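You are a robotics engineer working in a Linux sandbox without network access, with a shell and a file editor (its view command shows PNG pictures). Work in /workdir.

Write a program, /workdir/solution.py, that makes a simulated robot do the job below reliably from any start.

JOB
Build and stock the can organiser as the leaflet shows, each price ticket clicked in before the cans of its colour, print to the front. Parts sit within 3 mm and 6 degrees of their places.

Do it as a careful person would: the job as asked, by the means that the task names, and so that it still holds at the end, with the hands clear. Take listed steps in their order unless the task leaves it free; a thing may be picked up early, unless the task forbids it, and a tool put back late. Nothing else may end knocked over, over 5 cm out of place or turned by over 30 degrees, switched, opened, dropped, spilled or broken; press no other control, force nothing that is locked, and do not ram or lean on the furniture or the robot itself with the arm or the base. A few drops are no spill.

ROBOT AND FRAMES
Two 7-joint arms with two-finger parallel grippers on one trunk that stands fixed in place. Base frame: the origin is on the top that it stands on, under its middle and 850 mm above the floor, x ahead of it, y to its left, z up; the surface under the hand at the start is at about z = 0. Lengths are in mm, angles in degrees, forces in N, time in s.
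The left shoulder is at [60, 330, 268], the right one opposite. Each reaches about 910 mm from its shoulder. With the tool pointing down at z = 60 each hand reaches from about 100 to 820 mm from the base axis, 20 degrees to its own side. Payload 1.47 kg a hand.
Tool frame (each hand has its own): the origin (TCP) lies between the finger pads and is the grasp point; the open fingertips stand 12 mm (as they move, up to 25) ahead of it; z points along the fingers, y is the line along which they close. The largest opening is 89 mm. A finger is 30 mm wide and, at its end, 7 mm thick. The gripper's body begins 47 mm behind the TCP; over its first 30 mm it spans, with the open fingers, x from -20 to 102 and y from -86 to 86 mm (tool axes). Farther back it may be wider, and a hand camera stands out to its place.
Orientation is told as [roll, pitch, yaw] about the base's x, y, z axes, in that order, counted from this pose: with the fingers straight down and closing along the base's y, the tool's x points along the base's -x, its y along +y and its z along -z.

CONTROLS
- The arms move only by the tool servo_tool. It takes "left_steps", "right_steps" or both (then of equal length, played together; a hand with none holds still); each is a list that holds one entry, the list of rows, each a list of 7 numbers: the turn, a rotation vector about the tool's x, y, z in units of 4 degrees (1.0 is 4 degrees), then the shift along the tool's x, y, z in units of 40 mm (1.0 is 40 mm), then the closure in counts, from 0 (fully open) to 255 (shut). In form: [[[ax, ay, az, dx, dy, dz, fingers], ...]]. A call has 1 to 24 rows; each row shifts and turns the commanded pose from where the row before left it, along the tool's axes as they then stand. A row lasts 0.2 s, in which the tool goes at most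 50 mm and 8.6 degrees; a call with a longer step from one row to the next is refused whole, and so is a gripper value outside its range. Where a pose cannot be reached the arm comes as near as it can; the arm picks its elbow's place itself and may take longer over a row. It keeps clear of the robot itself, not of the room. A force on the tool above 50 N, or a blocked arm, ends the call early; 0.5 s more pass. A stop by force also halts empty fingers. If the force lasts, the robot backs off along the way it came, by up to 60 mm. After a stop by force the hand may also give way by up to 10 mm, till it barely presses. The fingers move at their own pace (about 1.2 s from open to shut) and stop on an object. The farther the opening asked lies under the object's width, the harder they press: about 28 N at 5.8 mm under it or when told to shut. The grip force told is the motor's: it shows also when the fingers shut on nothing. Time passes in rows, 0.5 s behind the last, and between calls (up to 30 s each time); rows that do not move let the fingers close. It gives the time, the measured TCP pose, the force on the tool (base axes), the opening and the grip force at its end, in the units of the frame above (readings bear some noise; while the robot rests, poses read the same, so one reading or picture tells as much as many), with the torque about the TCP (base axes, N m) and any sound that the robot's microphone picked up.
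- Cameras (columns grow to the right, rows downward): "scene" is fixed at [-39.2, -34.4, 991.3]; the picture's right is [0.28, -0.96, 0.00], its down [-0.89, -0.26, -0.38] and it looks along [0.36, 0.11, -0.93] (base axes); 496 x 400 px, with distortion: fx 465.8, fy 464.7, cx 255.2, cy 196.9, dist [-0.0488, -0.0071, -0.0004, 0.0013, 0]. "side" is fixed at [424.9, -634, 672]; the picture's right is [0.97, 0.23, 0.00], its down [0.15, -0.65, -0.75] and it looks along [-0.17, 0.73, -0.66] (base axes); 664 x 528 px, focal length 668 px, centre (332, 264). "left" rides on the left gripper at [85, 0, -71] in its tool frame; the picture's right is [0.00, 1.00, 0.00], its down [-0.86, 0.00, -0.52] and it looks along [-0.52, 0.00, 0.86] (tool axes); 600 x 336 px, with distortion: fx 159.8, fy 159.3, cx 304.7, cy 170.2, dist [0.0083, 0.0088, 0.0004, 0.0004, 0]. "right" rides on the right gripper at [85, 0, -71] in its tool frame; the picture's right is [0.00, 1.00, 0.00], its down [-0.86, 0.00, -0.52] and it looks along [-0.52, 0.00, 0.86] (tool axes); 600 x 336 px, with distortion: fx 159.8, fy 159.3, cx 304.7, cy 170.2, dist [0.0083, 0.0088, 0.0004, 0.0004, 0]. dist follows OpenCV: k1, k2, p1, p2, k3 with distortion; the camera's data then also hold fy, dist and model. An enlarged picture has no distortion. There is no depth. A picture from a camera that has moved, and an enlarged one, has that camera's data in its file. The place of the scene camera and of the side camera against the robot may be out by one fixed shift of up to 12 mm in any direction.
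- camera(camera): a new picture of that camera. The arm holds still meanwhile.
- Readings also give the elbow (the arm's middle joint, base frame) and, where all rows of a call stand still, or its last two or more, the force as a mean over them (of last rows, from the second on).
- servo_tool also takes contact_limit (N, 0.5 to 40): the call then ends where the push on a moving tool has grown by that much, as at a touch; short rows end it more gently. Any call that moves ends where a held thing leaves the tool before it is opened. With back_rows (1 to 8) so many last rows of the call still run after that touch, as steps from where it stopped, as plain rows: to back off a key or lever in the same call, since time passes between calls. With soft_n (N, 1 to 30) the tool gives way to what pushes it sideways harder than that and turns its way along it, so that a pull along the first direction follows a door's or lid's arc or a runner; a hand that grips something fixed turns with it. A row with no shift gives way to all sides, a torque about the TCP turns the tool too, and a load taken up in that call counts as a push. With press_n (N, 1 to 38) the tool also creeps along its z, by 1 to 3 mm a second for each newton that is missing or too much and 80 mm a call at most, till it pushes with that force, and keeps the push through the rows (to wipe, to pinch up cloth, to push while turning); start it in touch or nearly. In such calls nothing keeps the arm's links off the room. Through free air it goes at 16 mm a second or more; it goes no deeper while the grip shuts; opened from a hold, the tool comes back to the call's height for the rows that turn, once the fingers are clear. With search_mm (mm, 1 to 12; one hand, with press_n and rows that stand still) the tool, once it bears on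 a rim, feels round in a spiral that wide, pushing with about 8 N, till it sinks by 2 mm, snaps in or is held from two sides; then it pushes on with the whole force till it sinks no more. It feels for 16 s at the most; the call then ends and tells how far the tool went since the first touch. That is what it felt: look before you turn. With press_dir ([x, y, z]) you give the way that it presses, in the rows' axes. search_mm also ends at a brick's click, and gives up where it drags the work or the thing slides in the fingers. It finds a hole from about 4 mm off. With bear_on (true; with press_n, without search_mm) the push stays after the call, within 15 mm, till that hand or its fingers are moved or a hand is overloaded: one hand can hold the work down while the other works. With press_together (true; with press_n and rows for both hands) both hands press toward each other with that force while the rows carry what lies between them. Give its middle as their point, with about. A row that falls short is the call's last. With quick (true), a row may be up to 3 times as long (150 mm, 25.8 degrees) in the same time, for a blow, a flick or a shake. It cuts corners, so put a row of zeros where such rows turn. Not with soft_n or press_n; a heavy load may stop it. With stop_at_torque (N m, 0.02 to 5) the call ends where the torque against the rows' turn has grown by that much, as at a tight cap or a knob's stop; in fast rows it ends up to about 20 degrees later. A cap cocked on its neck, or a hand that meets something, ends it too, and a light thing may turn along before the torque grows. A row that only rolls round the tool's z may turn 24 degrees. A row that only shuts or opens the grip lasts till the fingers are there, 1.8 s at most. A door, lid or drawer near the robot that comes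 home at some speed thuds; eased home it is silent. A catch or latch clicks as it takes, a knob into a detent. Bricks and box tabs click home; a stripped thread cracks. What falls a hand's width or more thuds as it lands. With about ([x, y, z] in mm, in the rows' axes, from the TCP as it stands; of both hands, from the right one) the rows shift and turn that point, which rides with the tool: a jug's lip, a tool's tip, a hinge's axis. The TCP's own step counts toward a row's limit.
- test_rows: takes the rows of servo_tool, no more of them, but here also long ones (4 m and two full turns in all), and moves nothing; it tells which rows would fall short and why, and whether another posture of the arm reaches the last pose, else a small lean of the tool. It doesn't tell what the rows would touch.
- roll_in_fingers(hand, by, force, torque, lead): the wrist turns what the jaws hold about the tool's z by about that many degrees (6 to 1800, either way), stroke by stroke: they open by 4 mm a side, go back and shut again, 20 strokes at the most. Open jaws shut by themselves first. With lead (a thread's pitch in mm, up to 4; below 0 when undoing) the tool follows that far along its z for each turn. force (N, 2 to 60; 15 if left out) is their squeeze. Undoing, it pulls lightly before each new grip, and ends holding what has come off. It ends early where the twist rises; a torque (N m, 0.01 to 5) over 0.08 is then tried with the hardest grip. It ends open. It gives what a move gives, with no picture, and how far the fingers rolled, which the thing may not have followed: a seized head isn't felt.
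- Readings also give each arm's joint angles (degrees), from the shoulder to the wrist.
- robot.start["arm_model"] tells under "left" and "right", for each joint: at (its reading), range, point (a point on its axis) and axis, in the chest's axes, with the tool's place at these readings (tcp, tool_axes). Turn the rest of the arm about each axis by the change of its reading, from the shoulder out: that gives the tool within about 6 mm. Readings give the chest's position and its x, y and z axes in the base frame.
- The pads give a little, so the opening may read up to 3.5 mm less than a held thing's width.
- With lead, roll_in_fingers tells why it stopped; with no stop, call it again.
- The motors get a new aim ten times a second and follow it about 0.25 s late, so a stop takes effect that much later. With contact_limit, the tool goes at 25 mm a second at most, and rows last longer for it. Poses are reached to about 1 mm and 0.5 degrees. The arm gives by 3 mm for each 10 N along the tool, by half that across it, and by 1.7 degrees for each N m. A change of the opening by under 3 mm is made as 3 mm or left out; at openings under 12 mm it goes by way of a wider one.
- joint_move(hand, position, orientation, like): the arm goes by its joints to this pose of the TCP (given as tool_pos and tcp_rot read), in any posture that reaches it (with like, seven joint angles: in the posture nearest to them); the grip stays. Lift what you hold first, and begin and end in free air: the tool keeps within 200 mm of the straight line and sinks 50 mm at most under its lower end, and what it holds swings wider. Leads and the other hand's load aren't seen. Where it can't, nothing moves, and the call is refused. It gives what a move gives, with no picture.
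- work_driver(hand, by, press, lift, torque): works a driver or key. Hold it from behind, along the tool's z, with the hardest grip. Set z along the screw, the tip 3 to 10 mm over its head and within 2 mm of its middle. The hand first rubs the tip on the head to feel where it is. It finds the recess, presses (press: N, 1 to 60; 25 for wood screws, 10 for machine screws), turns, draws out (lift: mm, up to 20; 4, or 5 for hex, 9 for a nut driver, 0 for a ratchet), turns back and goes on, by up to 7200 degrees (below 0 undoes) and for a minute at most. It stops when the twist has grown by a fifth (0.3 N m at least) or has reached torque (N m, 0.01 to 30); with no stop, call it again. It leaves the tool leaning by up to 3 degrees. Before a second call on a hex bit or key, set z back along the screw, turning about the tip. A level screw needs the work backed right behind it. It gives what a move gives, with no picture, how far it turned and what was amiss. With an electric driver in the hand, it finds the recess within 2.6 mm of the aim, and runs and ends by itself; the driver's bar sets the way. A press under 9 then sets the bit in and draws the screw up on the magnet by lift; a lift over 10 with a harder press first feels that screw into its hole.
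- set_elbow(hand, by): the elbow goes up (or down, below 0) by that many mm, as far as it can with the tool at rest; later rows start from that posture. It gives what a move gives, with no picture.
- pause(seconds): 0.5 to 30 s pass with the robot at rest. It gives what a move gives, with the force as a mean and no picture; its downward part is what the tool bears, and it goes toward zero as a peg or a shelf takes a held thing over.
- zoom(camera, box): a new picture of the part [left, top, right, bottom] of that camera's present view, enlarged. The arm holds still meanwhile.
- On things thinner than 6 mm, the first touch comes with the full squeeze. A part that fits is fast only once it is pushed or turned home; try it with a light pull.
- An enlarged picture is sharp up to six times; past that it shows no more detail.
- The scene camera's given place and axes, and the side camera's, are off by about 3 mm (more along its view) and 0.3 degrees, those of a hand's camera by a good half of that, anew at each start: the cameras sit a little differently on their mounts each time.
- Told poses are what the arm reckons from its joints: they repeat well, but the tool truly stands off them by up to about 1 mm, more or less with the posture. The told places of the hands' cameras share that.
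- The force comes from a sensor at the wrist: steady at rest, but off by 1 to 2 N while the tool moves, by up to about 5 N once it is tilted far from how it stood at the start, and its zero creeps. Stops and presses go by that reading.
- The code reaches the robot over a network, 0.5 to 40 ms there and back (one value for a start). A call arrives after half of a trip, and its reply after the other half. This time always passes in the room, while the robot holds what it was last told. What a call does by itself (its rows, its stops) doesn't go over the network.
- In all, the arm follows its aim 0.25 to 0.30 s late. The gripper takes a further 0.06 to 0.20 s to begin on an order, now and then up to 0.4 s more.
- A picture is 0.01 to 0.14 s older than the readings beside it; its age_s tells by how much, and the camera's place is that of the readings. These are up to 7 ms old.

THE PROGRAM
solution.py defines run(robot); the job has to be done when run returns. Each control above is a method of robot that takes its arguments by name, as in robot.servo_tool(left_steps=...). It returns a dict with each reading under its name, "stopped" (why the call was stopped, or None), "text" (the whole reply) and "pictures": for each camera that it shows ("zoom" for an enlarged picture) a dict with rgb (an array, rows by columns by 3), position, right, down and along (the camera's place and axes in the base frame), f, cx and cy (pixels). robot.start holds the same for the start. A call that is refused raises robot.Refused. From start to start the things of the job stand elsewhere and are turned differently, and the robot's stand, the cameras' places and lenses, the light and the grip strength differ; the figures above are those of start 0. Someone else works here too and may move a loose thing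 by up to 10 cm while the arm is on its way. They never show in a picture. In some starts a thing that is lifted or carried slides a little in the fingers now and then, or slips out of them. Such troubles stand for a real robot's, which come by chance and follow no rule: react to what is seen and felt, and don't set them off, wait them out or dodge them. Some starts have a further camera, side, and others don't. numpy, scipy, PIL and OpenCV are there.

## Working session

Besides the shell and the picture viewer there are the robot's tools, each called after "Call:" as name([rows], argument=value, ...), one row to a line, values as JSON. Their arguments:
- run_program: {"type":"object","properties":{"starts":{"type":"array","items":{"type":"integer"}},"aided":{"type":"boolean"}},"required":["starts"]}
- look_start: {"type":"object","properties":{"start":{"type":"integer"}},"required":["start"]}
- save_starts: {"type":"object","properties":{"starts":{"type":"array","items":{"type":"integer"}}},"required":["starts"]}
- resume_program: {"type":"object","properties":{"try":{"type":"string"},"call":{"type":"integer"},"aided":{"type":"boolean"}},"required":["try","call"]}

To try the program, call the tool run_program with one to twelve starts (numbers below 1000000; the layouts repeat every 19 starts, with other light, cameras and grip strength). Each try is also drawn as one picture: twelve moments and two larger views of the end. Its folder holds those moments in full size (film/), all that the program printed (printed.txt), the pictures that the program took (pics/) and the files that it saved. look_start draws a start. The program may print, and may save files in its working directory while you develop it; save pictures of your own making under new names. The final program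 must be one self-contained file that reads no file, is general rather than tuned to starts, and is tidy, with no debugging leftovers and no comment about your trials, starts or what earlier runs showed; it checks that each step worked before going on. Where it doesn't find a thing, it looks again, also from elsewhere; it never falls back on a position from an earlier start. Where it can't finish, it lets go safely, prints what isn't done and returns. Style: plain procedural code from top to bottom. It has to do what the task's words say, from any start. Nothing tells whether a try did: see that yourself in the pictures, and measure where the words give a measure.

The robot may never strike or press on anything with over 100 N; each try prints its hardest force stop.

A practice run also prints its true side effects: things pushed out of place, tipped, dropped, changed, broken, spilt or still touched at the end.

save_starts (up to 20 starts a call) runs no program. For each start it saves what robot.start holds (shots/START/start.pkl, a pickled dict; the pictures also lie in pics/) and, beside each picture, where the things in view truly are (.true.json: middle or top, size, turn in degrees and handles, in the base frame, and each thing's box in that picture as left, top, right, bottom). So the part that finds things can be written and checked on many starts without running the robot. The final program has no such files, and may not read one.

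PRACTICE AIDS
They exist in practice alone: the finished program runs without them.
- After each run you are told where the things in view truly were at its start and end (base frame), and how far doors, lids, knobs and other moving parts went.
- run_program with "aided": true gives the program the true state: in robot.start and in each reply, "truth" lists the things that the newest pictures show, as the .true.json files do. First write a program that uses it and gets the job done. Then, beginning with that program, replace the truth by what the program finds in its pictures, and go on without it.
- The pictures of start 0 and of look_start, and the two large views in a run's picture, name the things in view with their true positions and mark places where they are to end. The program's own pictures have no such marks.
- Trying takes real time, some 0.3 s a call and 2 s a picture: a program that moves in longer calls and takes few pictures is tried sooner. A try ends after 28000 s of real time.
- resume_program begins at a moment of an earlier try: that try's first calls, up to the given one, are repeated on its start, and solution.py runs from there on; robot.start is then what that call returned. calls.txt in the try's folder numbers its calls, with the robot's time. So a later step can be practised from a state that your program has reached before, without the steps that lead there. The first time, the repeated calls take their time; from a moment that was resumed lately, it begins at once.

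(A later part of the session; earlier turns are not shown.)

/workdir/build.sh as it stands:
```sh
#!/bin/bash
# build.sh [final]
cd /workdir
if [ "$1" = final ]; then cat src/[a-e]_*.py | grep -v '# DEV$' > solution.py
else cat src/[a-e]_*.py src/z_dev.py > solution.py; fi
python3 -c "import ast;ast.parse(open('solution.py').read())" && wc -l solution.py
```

```bash
cd /workdir && cat src/b_plan.py
```

```text
# ---------------------------------------------------------------------------------------------
# Planning

def other(hand):
    return "left" if hand == "right" else "right"


def active_first(cell):
    return cell.active, other(cell.active)


def imagine(record, **changes):
    return SimpleNamespace(**{**vars(record), **changes})


def with_moved(cell, part, pose):
    """The cell and a part in it as they would be, were that part at this pose."""
    moved = imagine(part, pose=pose)
    return imagine(cell, parts=[moved if item is part else item for item in cell.parts]), moved


def travel_time(a, b):
    change = np.abs(a - b)
    return (change.max(-1) + 0.15 * change.sum(-1)) / 60


def route(cell, hand, start, goal):
    """Postures to pass on the way to the goal, each reached by a straight joint move, or None."""
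    held = cell.held[hand]
    blocks = obstacles(cell, held and held.part, spread=12)
    idle = arm_as_balls(cell, other(hand), joints_of(cell, other(hand)))
    balls = tool_balls(round(float(reading(cell, hand, "finger_gap"))))
    if held:
        balls = np.r_[balls, load_balls(held.part.kind, held.in_hand)]

    def spare(joints):
        tools = link_frames(hand, joints)[:, 7]
        return np.c_[tool_gaps(blocks, tools, balls) - 8, arm_gaps(blocks, hand, joints, idle) - 15]

    def free(a, b):
        joints = np.linspace(a, b, int(np.abs(a - b).max() / 3) + 3)
        allowed = np.minimum(spare(joints[[0, -1]]).min(0), 0) - 2
        return all((spare(some) > allowed).all() for some in (joints[1::5], joints))

    if free(start, goal):
        return [goal]
    rng = np.random.default_rng(0)
    share = rng.uniform(0, 1, (400, 1))
    stops = start + share * (goal - start) + rng.normal(size=(400, 7)) * rng.uniform(4, 35, (400, 1))
    for end in (start, goal):
        raised = np.array([shift(z=z) for z in (40, 90, 150)]) @ link_frames(hand, end)[0, 7]
        stops = np.r_[stops, follow(hand, [end] * 3, raised, 8)[0]]
    stops = stops[in_range(stops) & (link_frames(hand, stops)[:, 7, 2, 2] < -0.5)]
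    stops = stops[spare(stops).min(1) > 8]
    stops = stops[np.argsort(travel_time(start, stops) + travel_time(stops, goal))][:120]
    from_start, to_goal = [], []
    for stop in stops:
        first, second = free(start, stop), free(stop, goal)
        if first and second:
            return [stop, goal]
        from_start += [stop] * first
        to_goal += [stop] * second
    pairs = sorted(((a, b) for a in from_start for b in to_goal), key=lambda pair: travel_time(*pair))
    return next(([a, b, goal] for a, b in pairs[:120] if free(a, b)), None)


def stances(blocks, hand, idle, pose, offset):
    """Postures this far off a pose from which the servo can go straight to it, with costs."""
    top = joints = postures(hand, shift(*offset) @ pose)
    fine, cost = np.ones(len(top), bool), np.zeros(len(top))
    for rest in np.linspace(offset, 0, int(np.ceil(np.linalg.norm(offset) / 45)) + 1):
        if not fine.any():
            return top[:0], cost[:0]
        joints, reached, agility = follow(hand, joints, shift(*rest) @ pose, 3)
        room = arm_gaps(blocks, hand, joints, idle).min(1)
        fine &= reached & in_range(joints) & (room > 6) & (agility > 0.06)
        margin = np.minimum(joints - JOINT_LOW, JOINT_HIGH - joints).min(1)
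        cost = np.maximum(cost, np.maximum(45 - room, 0) ** 2 / 150 + np.maximum(0.2 - agility, 0) * 40
                          + np.maximum(8 - margin, 0) / 4 + np.abs(joints[:, [2, 4]]).sum(1) / 90)
    return top[fine], cost[fine]


def rest_posture(cell, hand):
    """A high posture as far out as there is room, with the bulge of the shoulder turned to the back."""
    blocks = obstacles(cell)
    joints = np.array([(85, -8, heading - 85, 85, 0, 95, -130) for heading in range(-25, 30, 5)], float)
    frames = link_frames(hand, joints)
    room = np.minimum(gaps(blocks, *link_balls(hand, frames, range(2, 6))),
                      tool_gaps(blocks, frames[:, 7], tool_balls(FULL_GAP))).min(1)
    return joints[np.argmax(np.minimum(room, 50))]


def grasp(kind, spin, lean):
    """The tool's pose in the part's frame, leaning about the line along which the fingers close."""
    if kind == "ticket":
        # By its two ends, and a little to the front, where the dividers leave room.
        hold = upright(0, -4, SIZES[kind][2] + 2, spin + 90)
    else:
        hold = upright(0, 0, SIZES[kind][2] - 14, spin)
    return hold @ turn("y", lean) @ DOWN @ shift(z=-10)


def leans(kind):
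    sizes = (7, 10, 14, 20, 30) if kind == "ticket" else (15, 30, 45)
    return [0] + [side * size for size in sizes for side in (1, -1)]


def by_fingertips(pose, lean, gap):
    """The tool's pose when its fingertips just reach a pose: with their foremost corner, if it leans."""
    back = fingertip(gap) + 4 * np.tan(np.radians(abs(lean))) + 0.4
    return pose @ turn("y", lean) @ shift(np.sign(lean) * (FINGER_WIDTH / 2 - 4), 0, -back)


def all_grasps(kind):
    """Every way to hold a plate or ticket, each with a cost: by its faces from any side, or by two edges."""
    width, thickness, height = SIZES[kind]
    found = [(grasp(kind, spin, lean), abs(lean) / 5 + spin % 180 / 20)
             for lean in leans(kind) for spin in range(0, 360, 90 if "stop" in kind else 180)]
    sides = ([(x, height - 14, 0) for x in {0, *TABS[kind]}] + [(x, 0, 180) for x in TABS[kind]]
             + [(side * (width / 2 - 14), height / 2, side * 90) for side in (1, -1)])
    for (x, z, side), lean, spin, back in product(sides, (0, 25, -25, 45, -45), (0, 180), (10, 21)):
        tool = shift(x, 0, z) @ turn("y", side + lean) @ turn("z", spin) @ DOWN @ shift(z=-back)
        found.append((tool, abs(lean) / 5 + back / 3))
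    pinches = [(height - spans(kind)[2] / 2, spin) for spin in (0, 180)]
    pinches += product((3, 15, height - 12), (90, -90)) if width < FULL_GAP else ()
    for (z, spin), face, lean, depth in product(pinches, (90, -90), (0, 15, -15, 35, -35), (thickness / 2, 10)):
        tips = shift(z=z) @ turn("x", face) @ turn("z", spin) @ shift(z=depth)
        span = grip_width(kind, tips)
        found.append((by_fingertips(tips, lean, span), abs(lean) / depth + 12 - depth / 2 + max(span - 75, 0)))
    palm = tool_balls(FULL_GAP)[tool_balls(FULL_GAP)[:, 2] < -50]
    room = tool_gaps([block(shift(), SIZES[kind])], np.array([tool for tool, _ in found]), palm)[:, 0]
    return [option for option, free in zip(found, room) if free > 3]


def spans(kind):
    """The sizes of a part through its middle, with the tab if it has one there."""
    return np.add(SIZES[kind], (0, 0, TAB_DEPTH * (0 in TABS[kind])))


def grip_width(kind, tool):
    """How wide a part is between the fingers, given the tool's pose in its frame."""
    return spans(kind)[np.argmax(np.abs(tool[:3, 1]))]


def open_gap(width):
    return min(width + (18 if width < 9 else 11), FULL_GAP)


def release_gap(width):
    return min(width + (12 if width < 9 else 6), FULL_GAP)


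def held_part(part, tool):
    return SimpleNamespace(part=part, in_hand=inverse(tool), width=grip_width(part.kind, tool))


def stands(part):
    return tilt_of(part.pose) < 8


def middle_of(part):
    return transform(part.pose, [(0, 0, SIZES[part.kind][2] / 2)])[0]


def laid_flat(part):
    """The pose of a fallen plate or ticket, were it turned about its middle until it lay flat."""
    up, middle = (0, 0, np.copysign(1, part.pose[2, 1])), shift(*middle_of(part))
    slant = Rotation.align_vectors([up], [part.pose[:3, 1]])[0].as_rotvec(degrees=True)
    return middle @ nudge([0, 0, 0, *slant]) @ inverse(middle) @ part.pose


def grasp_frame(part):
    """A part that nearly stands straight, or nearly lies flat, is taken as if it did so exactly."""
    if stands(part):
        return levelled(part.pose)
    return laid_flat(part) if apart(part.pose, laid_flat(part))[1] < 5 else part.pose


def carry_height(cell, part):
    """How far a part is lifted to pass over everything between its two places."""
    tallest = max(SIZES[item.kind][2] for item in cell.parts
                  if item.kind != "can" or part.kind in ("can", "ticket"))
    return tallest + SAG + 4 + (0 if part.kind == "can" else TAB_DEPTH)


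def spins_of(kind):
    return np.arange(0, 360, 3.75 if kind == "can" else 180)


def way_in(tools):
    """The steepest direction from which the open fingers can slide over a part."""
    closing = tools[..., :3, 1]
    return unit((0, 0, 1) - closing * closing[..., 2:])


def room_for(blocks, tools, gap, distances=(0, 12, 30, 60)):
    """The room that the open hand has at these distances on its way in to each of the poses."""
    poses = np.tile(tools, (len(distances), 1, 1, 1))
    poses[..., :3, 3] += np.multiply.outer(distances, way_in(tools))
    return tool_gaps(blocks, poses.reshape(-1, 4, 4), tool_balls(gap)).min(1).reshape(-1, len(tools)).min(0)


def grips_alone(cell, part, tool):
    """Whether the fingers would catch no other part as they shut on this one."""
    others = [part_block(item) for item in cell.parts if item is not part and part.kind != "can"]
    return (tool_gaps(others, (grasp_frame(part) @ tool)[None], tool_balls(grip_width(part.kind, tool))) > 3).all()


def untried(cell, hand, joints):
    """Which of these postures are unlike those that have failed."""
    failed = np.reshape(cell.failed[hand], (-1, 7))
    return (np.abs(joints[:, None] - failed).max(2) > 12).all(1)


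def stances_over(cell, hand, part, tool, room):
    """Postures over a pose of the tool that have not failed before: rows of joint angles and cost."""
    idle = arm_as_balls(cell, other(hand), cell.rest[other(hand)])
    joints, cost = stances(obstacles(cell, part), hand, idle, tool, (0, 0, carry_height(cell, part)))
    return np.c_[joints, cost + max(9 - room, 0) ** 2 / 5][untried(cell, hand, joints)]


def stations(cell, hand, part, tools, gap, wanted=()):
    """Ways to stand over these poses of the tool, one for each spin of a part: spin, posture and cost."""
    spins, room = spins_of(part.kind), room_for(obstacles(cell, part), tools, gap)
    chosen, found = [], []
    for i in np.argsort(-room):
        distinct = all(abs(wrapped(spins[i] - spin)) > 25 for spin in chosen)
        if room[i] > np.clip(room.max() - 1, -1, 1.5) and (distinct or spins[i] % 180 in wanted):
            chosen.append(spins[i])
            found += [(spins[i], *row) for row in stances_over(cell, hand, part, tools[i], room[i])]
    return np.reshape(found, (-1, 9))


def turning_cost(kind, angles):
    """A ticket has to face the front, a can had better, and a plate is the same on both faces."""
    half_round, otherwise = {"ticket": (1e6, 1e6), "can": (10, 20)}.get(kind, (0, 1e6))
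    return np.select([angles % 360 == 0, angles % 180 == 0], [0, half_round], otherwise)


def new_plan(part, hand, tool, posture, cost):
    return SimpleNamespace(part=part, hand=hand, grasp=tool, posture=posture, cost=cost,
                           stroke=None, stopover=None)


def plan_transfer(cell, part, seat, deeper=0):
    """Choose the hand, the grasp and the posture for taking a part that is to go to a pose, or None."""
    best = None
    for lean in leans(part.kind):
        grasps = shift(z=-deeper) @ np.array([grasp(part.kind, spin, lean) for spin in spins_of(part.kind)])
        width = grip_width(part.kind, grasps[0])
        for hand in active_first(cell):
            effort = abs(lean) / 5 + (hand != cell.active) * 3
            if best and best.cost < effort + 9 or not all(grips_alone(cell, part, tool) for tool in grasps[:2]):
                continue
            puts = stations(cell, hand, part, seat @ grasps, release_gap(width))
            if not len(puts):
                continue
            picks = stations(cell, hand, part, grasp_frame(part) @ grasps, open_gap(width), puts[:, 0] % 180)
            if not len(picks):
                continue
            cost = (effort + turning_cost(part.kind, picks[:, None, 0] - puts[:, 0])
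                    + (picks[:, 8] + travel_time(joints_of(cell, hand), picks[:, 1:8]))[:, None]
                    + puts[:, 8] + travel_time(picks[:, None, 1:8], puts[:, 1:8]))
            i, j = np.unravel_index(np.argmin(cost), cost.shape)
            if cost[i, j] < (best.cost if best else 1e3):
                tool = shift(z=-deeper) @ grasp(part.kind, picks[i, 0], lean)
                best = new_plan(part, hand, tool, picks[i, 1:8], cost[i, j])
                best.lean, best.put, best.spin = lean, puts[j, 1:8], picks[i, 0] - puts[j, 0]  # DEV
    return best


def plan_delivery(cell, hand, held, seat):
    """The spin that a held part will have at a pose, the posture over it and the cost, or None."""
    kind = held.part.kind
    tools = np.array([seat @ turn("z", spin) @ inverse(held.in_hand) for spin in spins_of(kind)])
    if tilt_of(tools[0] @ DOWN) > 50:
        return None
    puts = stations(cell, hand, held.part, tools, release_gap(held.width), wanted=[0])
    cost = puts[:, 8] + turning_cost(kind, puts[:, 0]) + travel_time(joints_of(cell, hand), puts[:, 1:8])
    if not len(puts) or cost.min() > 1e3:
        return None
    best = puts[np.argmin(cost)]
    return SimpleNamespace(spin=best[0], posture=best[1:8], cost=cost.min())


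def in_reach(cell, part, seat):
    """Whether any hand could put a part into a seat, once it held it from the top."""
    return any(plan_delivery(cell, hand, held_part(part, grasp(part.kind, spin, lean)), seat)
               for lean in leans(part.kind) for hand in HANDS for spin in (0, 180))


def hands_clear(kind, giving, taking):
    """Whether one hand can take a part by one grasp while the other holds it by another."""
    def gap(a, b):
        return (cdist(transform(giving, a[:, :3]), transform(taking, b[:, :3])) - a[:, 3:] - b[:, 3]).min()

    fingers = tool_balls(release_gap(grip_width(kind, giving))), tool_balls(open_gap(grip_width(kind, taking)))
    return gap(*fingers) > 4 and gap(body_balls(FULL_GAP), body_balls(50)) > 29


@lru_cache(None)
def relay_grasps(kind):
    """The grasps from the top, and the grasps from which a part can be passed on to one of those."""
    tops = [shift(x) @ grasp(kind, spin, lean) for x, spin, lean in product(TABS[kind], (0, 180), (0, 25, -25))]
    return tops, [tool for tool, _ in all_grasps(kind) if any(hands_clear(kind, tool, top) for top in tops)]


def hand_overs(kind, tool):
    """How often a part that is held by this grasp has to change hands before it is held from the top."""
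    if tilt_of(tool @ DOWN) < 50:
        return 0
    for count, grasps in enumerate(relay_grasps(kind), 1):
        if any(hands_clear(kind, tool, taking) for taking in grasps):
            return count
    return np.inf


def plan_pick_up(cell, part, seat):
    """Choose the hand, the grasp and the posture for picking up a plate or ticket however it lies, or None."""
    if part.kind == "can" or not in_reach(cell, part, seat):
        return None
    blocks, pose = obstacles(cell, part), grasp_frame(part)
    lowest = transform(pose, profile(part.kind))[:, 2].min() - abs(pose[2, 1]) * SIZES[part.kind][1] / 2
    floor = block(shift(*pose[:2, 3], min(lowest, CARRIER_TOP) - 50), (400, 400, 50))
    options = []
    for tool, cost in all_grasps(part.kind):
        tilt, gap = tilt_of(pose @ tool @ DOWN), open_gap(grip_width(part.kind, tool))
        fits = tilt < 62 and room_for(blocks + [floor], (pose @ tool)[None], gap)[0] > 0.5
        if fits and grips_alone(cell, part, tool):
            room = room_for(blocks, (pose @ tool)[None], gap, (6, 18, 36, 60))[0]
            options.append((20 + cost + tilt / 8 + 10 * hand_overs(part.kind, tool), tool, room))
    best = None
    for (effort, tool, room), hand in product(sorted(options, key=lambda option: option[0]), HANDS):
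        if effort + 3 > (best.cost if best else 1e3):
            break
        if hand_overs(part.kind, tool) == 0 and not plan_delivery(cell, hand, held_part(part, tool), seat):
            effort += 12
        for row in stances_over(cell, hand, part, pose @ tool, room):
            if not best or effort + row[7] < best.cost:
                best = new_plan(part, hand, tool, row[:7], effort + row[7])
                best.lean = "fallen", tilt_of(pose @ tool @ DOWN), hand_overs(part.kind, tool), grip_width(part.kind, tool), room, len(options)  # DEV
    return best


def drag_paths(cell, part):
    """Some ways along which a fallen part can slide, shortest first, each as a list of shifts."""
    balls = np.insert(edge_points(profile(part.kind), part.colour, 6)[:, :3], 3, 2, axis=1)
    blocks = obstacles(cell, part)[1:]
    # It is kept away from the edges of the top, behind the robot and beyond the rack.
    x, y, _ = middle_of(part)
    spots = [spot for spot in product(range(-300, 301, 12), repeat=2)
             if spot[0] >= min(-40 - x, 0) and spot[1] <= max(cell.anchor[1] + 75 - y, 0)]
    room = tool_gaps(blocks, np.array([shift(*spot) for spot in spots]) @ part.pose, balls)
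    allowed = np.minimum(room[spots.index((0, 0))] - 4, 2 if cell.margins == MARGINS[0] else -3)
    free = {spot for spot, gap in zip(spots, room) if (gap > allowed).all()} - {(0, 0)}
    paths = [[(0, 0)]]
    for path in paths:
        for step in sorted(product((-12, 0, 12), repeat=2), key=np.linalg.norm):
            spot = tuple(np.add(path[-1], step))
            if spot in free:
                free.remove(spot)
                paths.append(path + [spot])
    paths = [path for path in paths[:560] if len(path) > 2]
    return paths[::len(paths) // 60 + 1]


def pushing(part, path):
    """The stroke that pushes a fallen part along the start of a path, from the ground behind it."""
    move, middle = np.array(path[:6][-1]), middle_of(part)
    way = unit(move)
    rim = transform(part.pose, edge_points(profile(part.kind), part.colour, 2)[:, :3])
    rim = rim[np.abs((rim - middle)[:, :2] @ (way[1], -way[0])) < 10]
    rear = rim[np.argmin(rim[:, :2] @ way)]
    start = middle[:2] + way * ((rear - middle)[:2] @ way - 22)
    points = [(*start, level + 1.5) for level in (0, CARRIER_TOP, BASE_SIZE[2]) if level < rear[2]]
    return SimpleNamespace(starts=[(point, point[2]) for point in points], press=0,
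                           path=np.linspace((0, 0), move + 12 * way, 7))


def drawing(part, path):
    """The stroke that draws a fallen part along a path by pressing on it, best where it is highest."""
    width, thickness, height = SIZES[part.kind]
    points = list(product((0, 12 - width / 2, width / 2 - 12), (0,), (height / 2, 8, height - 8)))
    points = transform(part.pose, points) + (0, 0, thickness / 2)
    costs = np.linalg.norm(points - middle_of(part), axis=1) / 8 - points[:, 2]
    return SimpleNamespace(starts=list(zip(points, costs)), press=8, path=path[:8])


def plan_stroke(cell, part, stroke):
    """Choose the hand, its pose and the posture for a stroke with the shut fingertips, or None."""
    options = sorted(product(stroke.starts, range(0, 360, 30), (0, 20, -20, 40, -40, 55, -55)),
                     key=lambda option: option[0][1] + abs(option[2]) / 5)
    way_up = [shift(*stroke.path[-1], share * carry_height(cell, part)) for share in (0.5, 1)]
    blocks, moves = obstacles(cell, part), np.array([shift(*spot) for spot in stroke.path] + way_up)
    for ((point, _), yaw, lean), hand in product(options, active_first(cell)):
        tool = by_fingertips(upright(*point, yaw) @ DOWN, lean, 0)
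        if not stroke.press and room_for([part_block(part)], tool[None], 0)[0] < 2:
            continue
        room = room_for(blocks, moves @ tool, 0, (3 if stroke.press else 0, 30, 60)).min()
        rows = stances_over(cell, hand, part, tool, room) if room > 1 else ()
        idle = arm_as_balls(cell, other(hand), cell.rest[other(hand)])
        for row in sorted(rows, key=lambda row: row[7])[:4]:
            joints, reached, _ = follow(hand, [row[:7]] * len(moves), moves @ tool, 12)
            if (reached & in_range(joints)).all() and arm_gaps(blocks, hand, joints, idle).min() > 6:
                plan = new_plan(part, hand, inverse(grasp_frame(part)) @ tool, row[:7], row[7])
                return imagine(plan, stroke=stroke)
    return None


def plan_drag(cell, part, seat):
    """Plan to slide a fallen plate or ticket toward the nearest place where it can be picked up, or None."""
    paths = drag_paths(cell, part) if part.kind != "can" and in_reach(cell, part, seat) else []

    def can_be_picked_up(path):
        middle = middle_of(part) + (*path[-1], 0)
        on_carrier = any(is_over(carrier, middle) for carrier in cell.carriers.values())
        drop = middle[2] - CARRIER_TOP * on_carrier - SIZES[part.kind][1] / 2
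        return plan_pick_up(*with_moved(cell, part, shift(*path[-1], -drop) @ laid_flat(part)), seat)

    useful = list(islice(filter(can_be_picked_up, paths), 6))
    for means, path in product((drawing, pushing) if part.stuck % 2 else (pushing, drawing), useful):
        plan = plan_stroke(cell, part, means(part, path))
        log(cell, "  drag path", means.__name__, path, plan and (plan.hand, tilt_of(grasp_frame(part) @ plan.grasp @ DOWN)))  # DEV
        if plan:
            plan.lean = means.__name__  # DEV
            return plan
    return None


def strain(joints):
    return np.abs((joints - EASY_JOINTS) / EASY_SPAN).max(1)


def plan_meeting(cell, part, grasps):
    """Where in the air both hands can hold a part by these grasps: its pose, and the postures to start from."""
    left, right = grasps["left"], grasps["right"]
    across = unit(right[:3, 2] - left[:3, 2])
    ahead = unit(np.cross(left[:3, 2] + 0.01 * left[:3, 0], across))
    middle = shift(*(left[:3, 3] + right[:3, 3]) / 2)
    middle[:3, :3] = np.transpose([ahead, across, np.cross(ahead, across)])
    rng = np.random.default_rng(0)
    draws = rng.uniform((300, -130, 270, -45, -65, -50), (450, 130, 430, 45, 65, 50), (1200, 6))
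    poses = np.array([nudge(draw) for draw in draws]) @ inverse(middle)
    blocks, strains = obstacles(cell, part), np.zeros(len(poses))
    for hand in HANDS:
        tools = poses @ grasps[hand]
        joints, reached = solve_arm(hand, np.tile(EASY_JOINTS, (len(poses), 1)), tools @ shift(z=-35))
        free = tool_gaps(blocks, tools, tool_balls(FULL_GAP)).min(1) > 25
        strains = np.maximum(strains, np.where(reached & free, strain(joints), np.inf))
    for pose in poses[np.argsort(strains)[:min(15, np.sum(strains < 1.3))]]:
        idle, starts = arm_as_balls(cell, other(cell.active), cell.rest[other(cell.active)]), {}
        for hand in active_first(cell):
            tool = pose @ grasps[hand]
            joints, cost = stances(blocks, hand, idle, tool, -70 * tool[:3, 2])
            usable = (strain(joints) < 1) & untried(cell, hand, joints)
            if not usable.any():
                break
            starts[hand] = joints[usable][np.argmin(cost[usable])]
            idle = arm_as_balls(cell, hand, follow(hand, [starts[hand]], tool, 6)[0][0])
        if len(starts) == 2:
            log(cell, "  meeting", strains.min(), pose, starts["left"], starts["right"])  # DEV
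            return pose, starts
    log(cell, "  no meeting", strains.min())  # DEV
    return None


def plan_hand_over(cell, seat):
    """The grasp with which the other hand is to take over the held part, and where they meet, or None."""
    held, taker = cell.held[cell.active], other(cell.active)
    kind, giving, options = held.part.kind, inverse(held.in_hand), []
    for taking, cost in all_grasps(kind) if kind != "can" else ():
        if hands_clear(kind, giving, taking):
            delivery = plan_delivery(cell, taker, held_part(held.part, taking), seat)
            cost += delivery.cost if delivery else 60 + 20 * abs(hand_overs(kind, taking) - 1)
            options.append((cost, taking))
    log(cell, "  hand-over options", len(options), sorted(option[0] for option in options)[:3])  # DEV
    for _, taking in sorted(options, key=lambda option: option[0])[:20]:
        meeting = plan_meeting(cell, held.part, {cell.active: giving, taker: taking})
        if meeting:
            return SimpleNamespace(grasp=taking, pose=meeting[0], postures=meeting[1])
    return None


def seat_pose(base, step):
    _, _, x, y, yaw = LEAFLET[step]
    return base @ upright(x, y, 0, yaw)


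def spare_parts(cell, step):
    """The loose parts that would do for a step: those that lie about, then the farthest first."""
    def order(part):
        distance = apart(part.pose, cell.base)[0]
        return stands(part) and part.misses > 1, stands(part) and distance > 120, -distance

    parts = [part for part in cell.parts if part.step is None and (part.kind, part.colour) == LEAFLET[step][:2]]
    return sorted(parts, key=order)


def free_slots(cell, part):
    """The places in the rack or on the tray where such a part has stood, and none stands now."""
    others = [item.pose for item in cell.parts if item is not part]
    return [slot for kind, slot in cell.vacated
            if kind == part.kind and all(apart(slot, pose)[0] > 35 for pose in others)]


def stopovers(cell, part, seat):
    """The free slots from which a part could be taken to its seat."""
    for slot, spin in product(free_slots(cell, part), (0, 180) if part.kind == "ticket" else (0,)):
        if plan_transfer(*with_moved(cell, part, slot @ turn("z", spin)), seat):
            yield slot @ turn("z", spin)


def plan_stopover(cell, part, seat):
    """Plan to bring a part to a slot from which it can be taken to its seat, or None."""
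    for slot in stopovers(cell, part, seat):
        plan = plan_transfer(cell, part, slot)
        if plan:
            return imagine(plan, stopover=slot)
    return None


def plan_step(cell, step):
    """Plan the next move for a step, with as much room to the furniture as can be had, or None."""
    seat = seat_pose(cell.base, step)
    for ranks in ((0, 1), (2,)):
        for margins, rank, part in product(MARGINS, ranks, spare_parts(cell, step)):
            cell.margins = margins
            planners = ((plan_transfer, plan_stopover, plan_pick_up) if stands(part) else
                        (plan_pick_up, plan_drag) if part.misses < 2 else (plan_drag, plan_pick_up))
            plan = rank < len(planners) and planners[rank](cell, part, seat)
            if plan:
                return plan
    return None


def hardest_step(cell, base, limit):
    """The cost of the hardest outer part that is still to come, were the base at this pose."""
    worst = 0
    for step in reversed(range(len(LEAFLET))):
        kind, _, _, y, _ = LEAFLET[step]
        spare = [part for part in spare_parts(cell, step) if stands(part)][-1:]
        if spare and kind != "can" and abs(y) >= 66 and worst < limit:
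            built = [SimpleNamespace(kind=LEAFLET[i][0], pose=seat_pose(base, i)) for i in range(step)]
            plan = plan_transfer(imagine(cell, base=base, parts=built + spare), spare[0], seat_pose(base, step))
            worst = max(worst, plan.cost if plan else np.inf)
    return worst


def best_slide(cell):
    """How far ahead the base has to be slid so that the hands can reach all of its places."""
    best, lowest = 0, np.inf
    for distance in (0, 25, -25, 45, -45, 70, 100, 130):
        if lowest < 22 or abs(distance) > 45 and lowest < np.inf:
            break
        cost = hardest_step(cell, shift(distance) @ cell.base, lowest - 4)
        if cost < lowest - 4:
            best, lowest = distance, cost
        log(cell, "   slide", distance, cost)  # DEV
    return best
```

```bash
cd /workdir && export OMP_NUM_THREADS=1 OPENBLAS_NUM_THREADS=1 && ./build.sh && (python3 dev/t_mc.py 1900 1910 > /tmp/mc1.txt 2>&1 & python3 dev/t_mc.py 1910 1919 > /tmp/mc2.txt 2>&1; wait) ; cut -c1-160 /tmp/mc1.txt /tmp/mc2.txt | tail -40
```

```text
2362 solution.py
1900 FAIL no hand can bring a orange ticket to its place step [17] S 0 base <284.6 58.0 18.0|0.6> slid 0 x0 maxcost 25 stopovers 0 t 365 cpu 37 [] []
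1901 ok S 1 base <269.5 51.1 18.0|-4.0> slid 0 x0 maxcost 28 stopovers 1 t 465 cpu 25 [] []
1902 ok S 2 base <252.5 70.2 18.0|-94.7> slid 0 x0 maxcost 18 stopovers 1 t 482 cpu 25 [] []
1903 ok S 3 base <284.4 251.3 18.0|1.8> slid 46 x1 maxcost 21 stopovers 0 t 423 cpu 13 [] []
1904 ok S 4 base <257.9 260.4 18.0|1.6> slid 71 x1 maxcost 20 stopovers 0 t 423 cpu 14 [] []
1905 ok S 5 base <239.6 91.0 18.0|6.0> slid 0 x0 maxcost 16 stopovers 0 t 437 cpu 15 [] []
1906 ok S 6 base <322.0 258.0 18.0|-4.0> slid 26 x1 maxcost 15 stopovers 0 t 413 cpu 11 [] []
1907 ok S 7 base <316.5 109.5 18.0|2.8> slid 0 x0 maxcost 20 stopovers 0 t 443 cpu 13 [] []
1908 ok S 8 base <252.2 259.9 18.0|2.8> slid 71 x1 maxcost 24 stopovers 0 t 467 cpu 15 [] []
1909 ok S 9 base <269.0 156.4 18.0|-2.9> slid 0 x0 maxcost 29 stopovers 0 t 429 cpu 41 [] []
1910 ok S 10 base <291.1 207.6 18.0|-2.8> slid 26 x1 maxcost 20 stopovers 0 t 422 cpu 10 [] []
1911 ok S 11 base <320.9 109.7 18.0|-3.4> slid 0 x0 maxcost 17 stopovers 0 t 418 cpu 10 [] []
1912 ok S 12 base <325.1 218.8 18.0|93.3> slid -26 x1 maxcost 15 stopovers 0 t 446 cpu 15 [] []
1913 ok S 13 base <247.5 230.0 18.0|97.8> slid 0 x0 maxcost 18 stopovers 0 t 469 cpu 20 [] []
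1914 ok S 14 base <337.7 102.5 18.0|-0.5> slid 0 x0 maxcost 21 stopovers 0 t 458 cpu 14 [] []
1915 ok S 15 base <362.7 263.4 18.0|-1.3> slid 0 x0 maxcost 15 stopovers 0 t 390 cpu 11 [] []
1916 ok S 16 base <271.1 245.5 18.0|88.3> slid 0 x0 maxcost 17 stopovers 0 t 450 cpu 17 [] []
1917 ok S 17 base <287.4 251.5 18.0|-0.3> slid 46 x1 maxcost 18 stopovers 0 t 425 cpu 12 [] []
1918 ok S 18 base <227.3 36.0 18.0|-102.9> slid 0 x0 maxcost 24 stopovers 1 t 483 cpu 23 [] []
```

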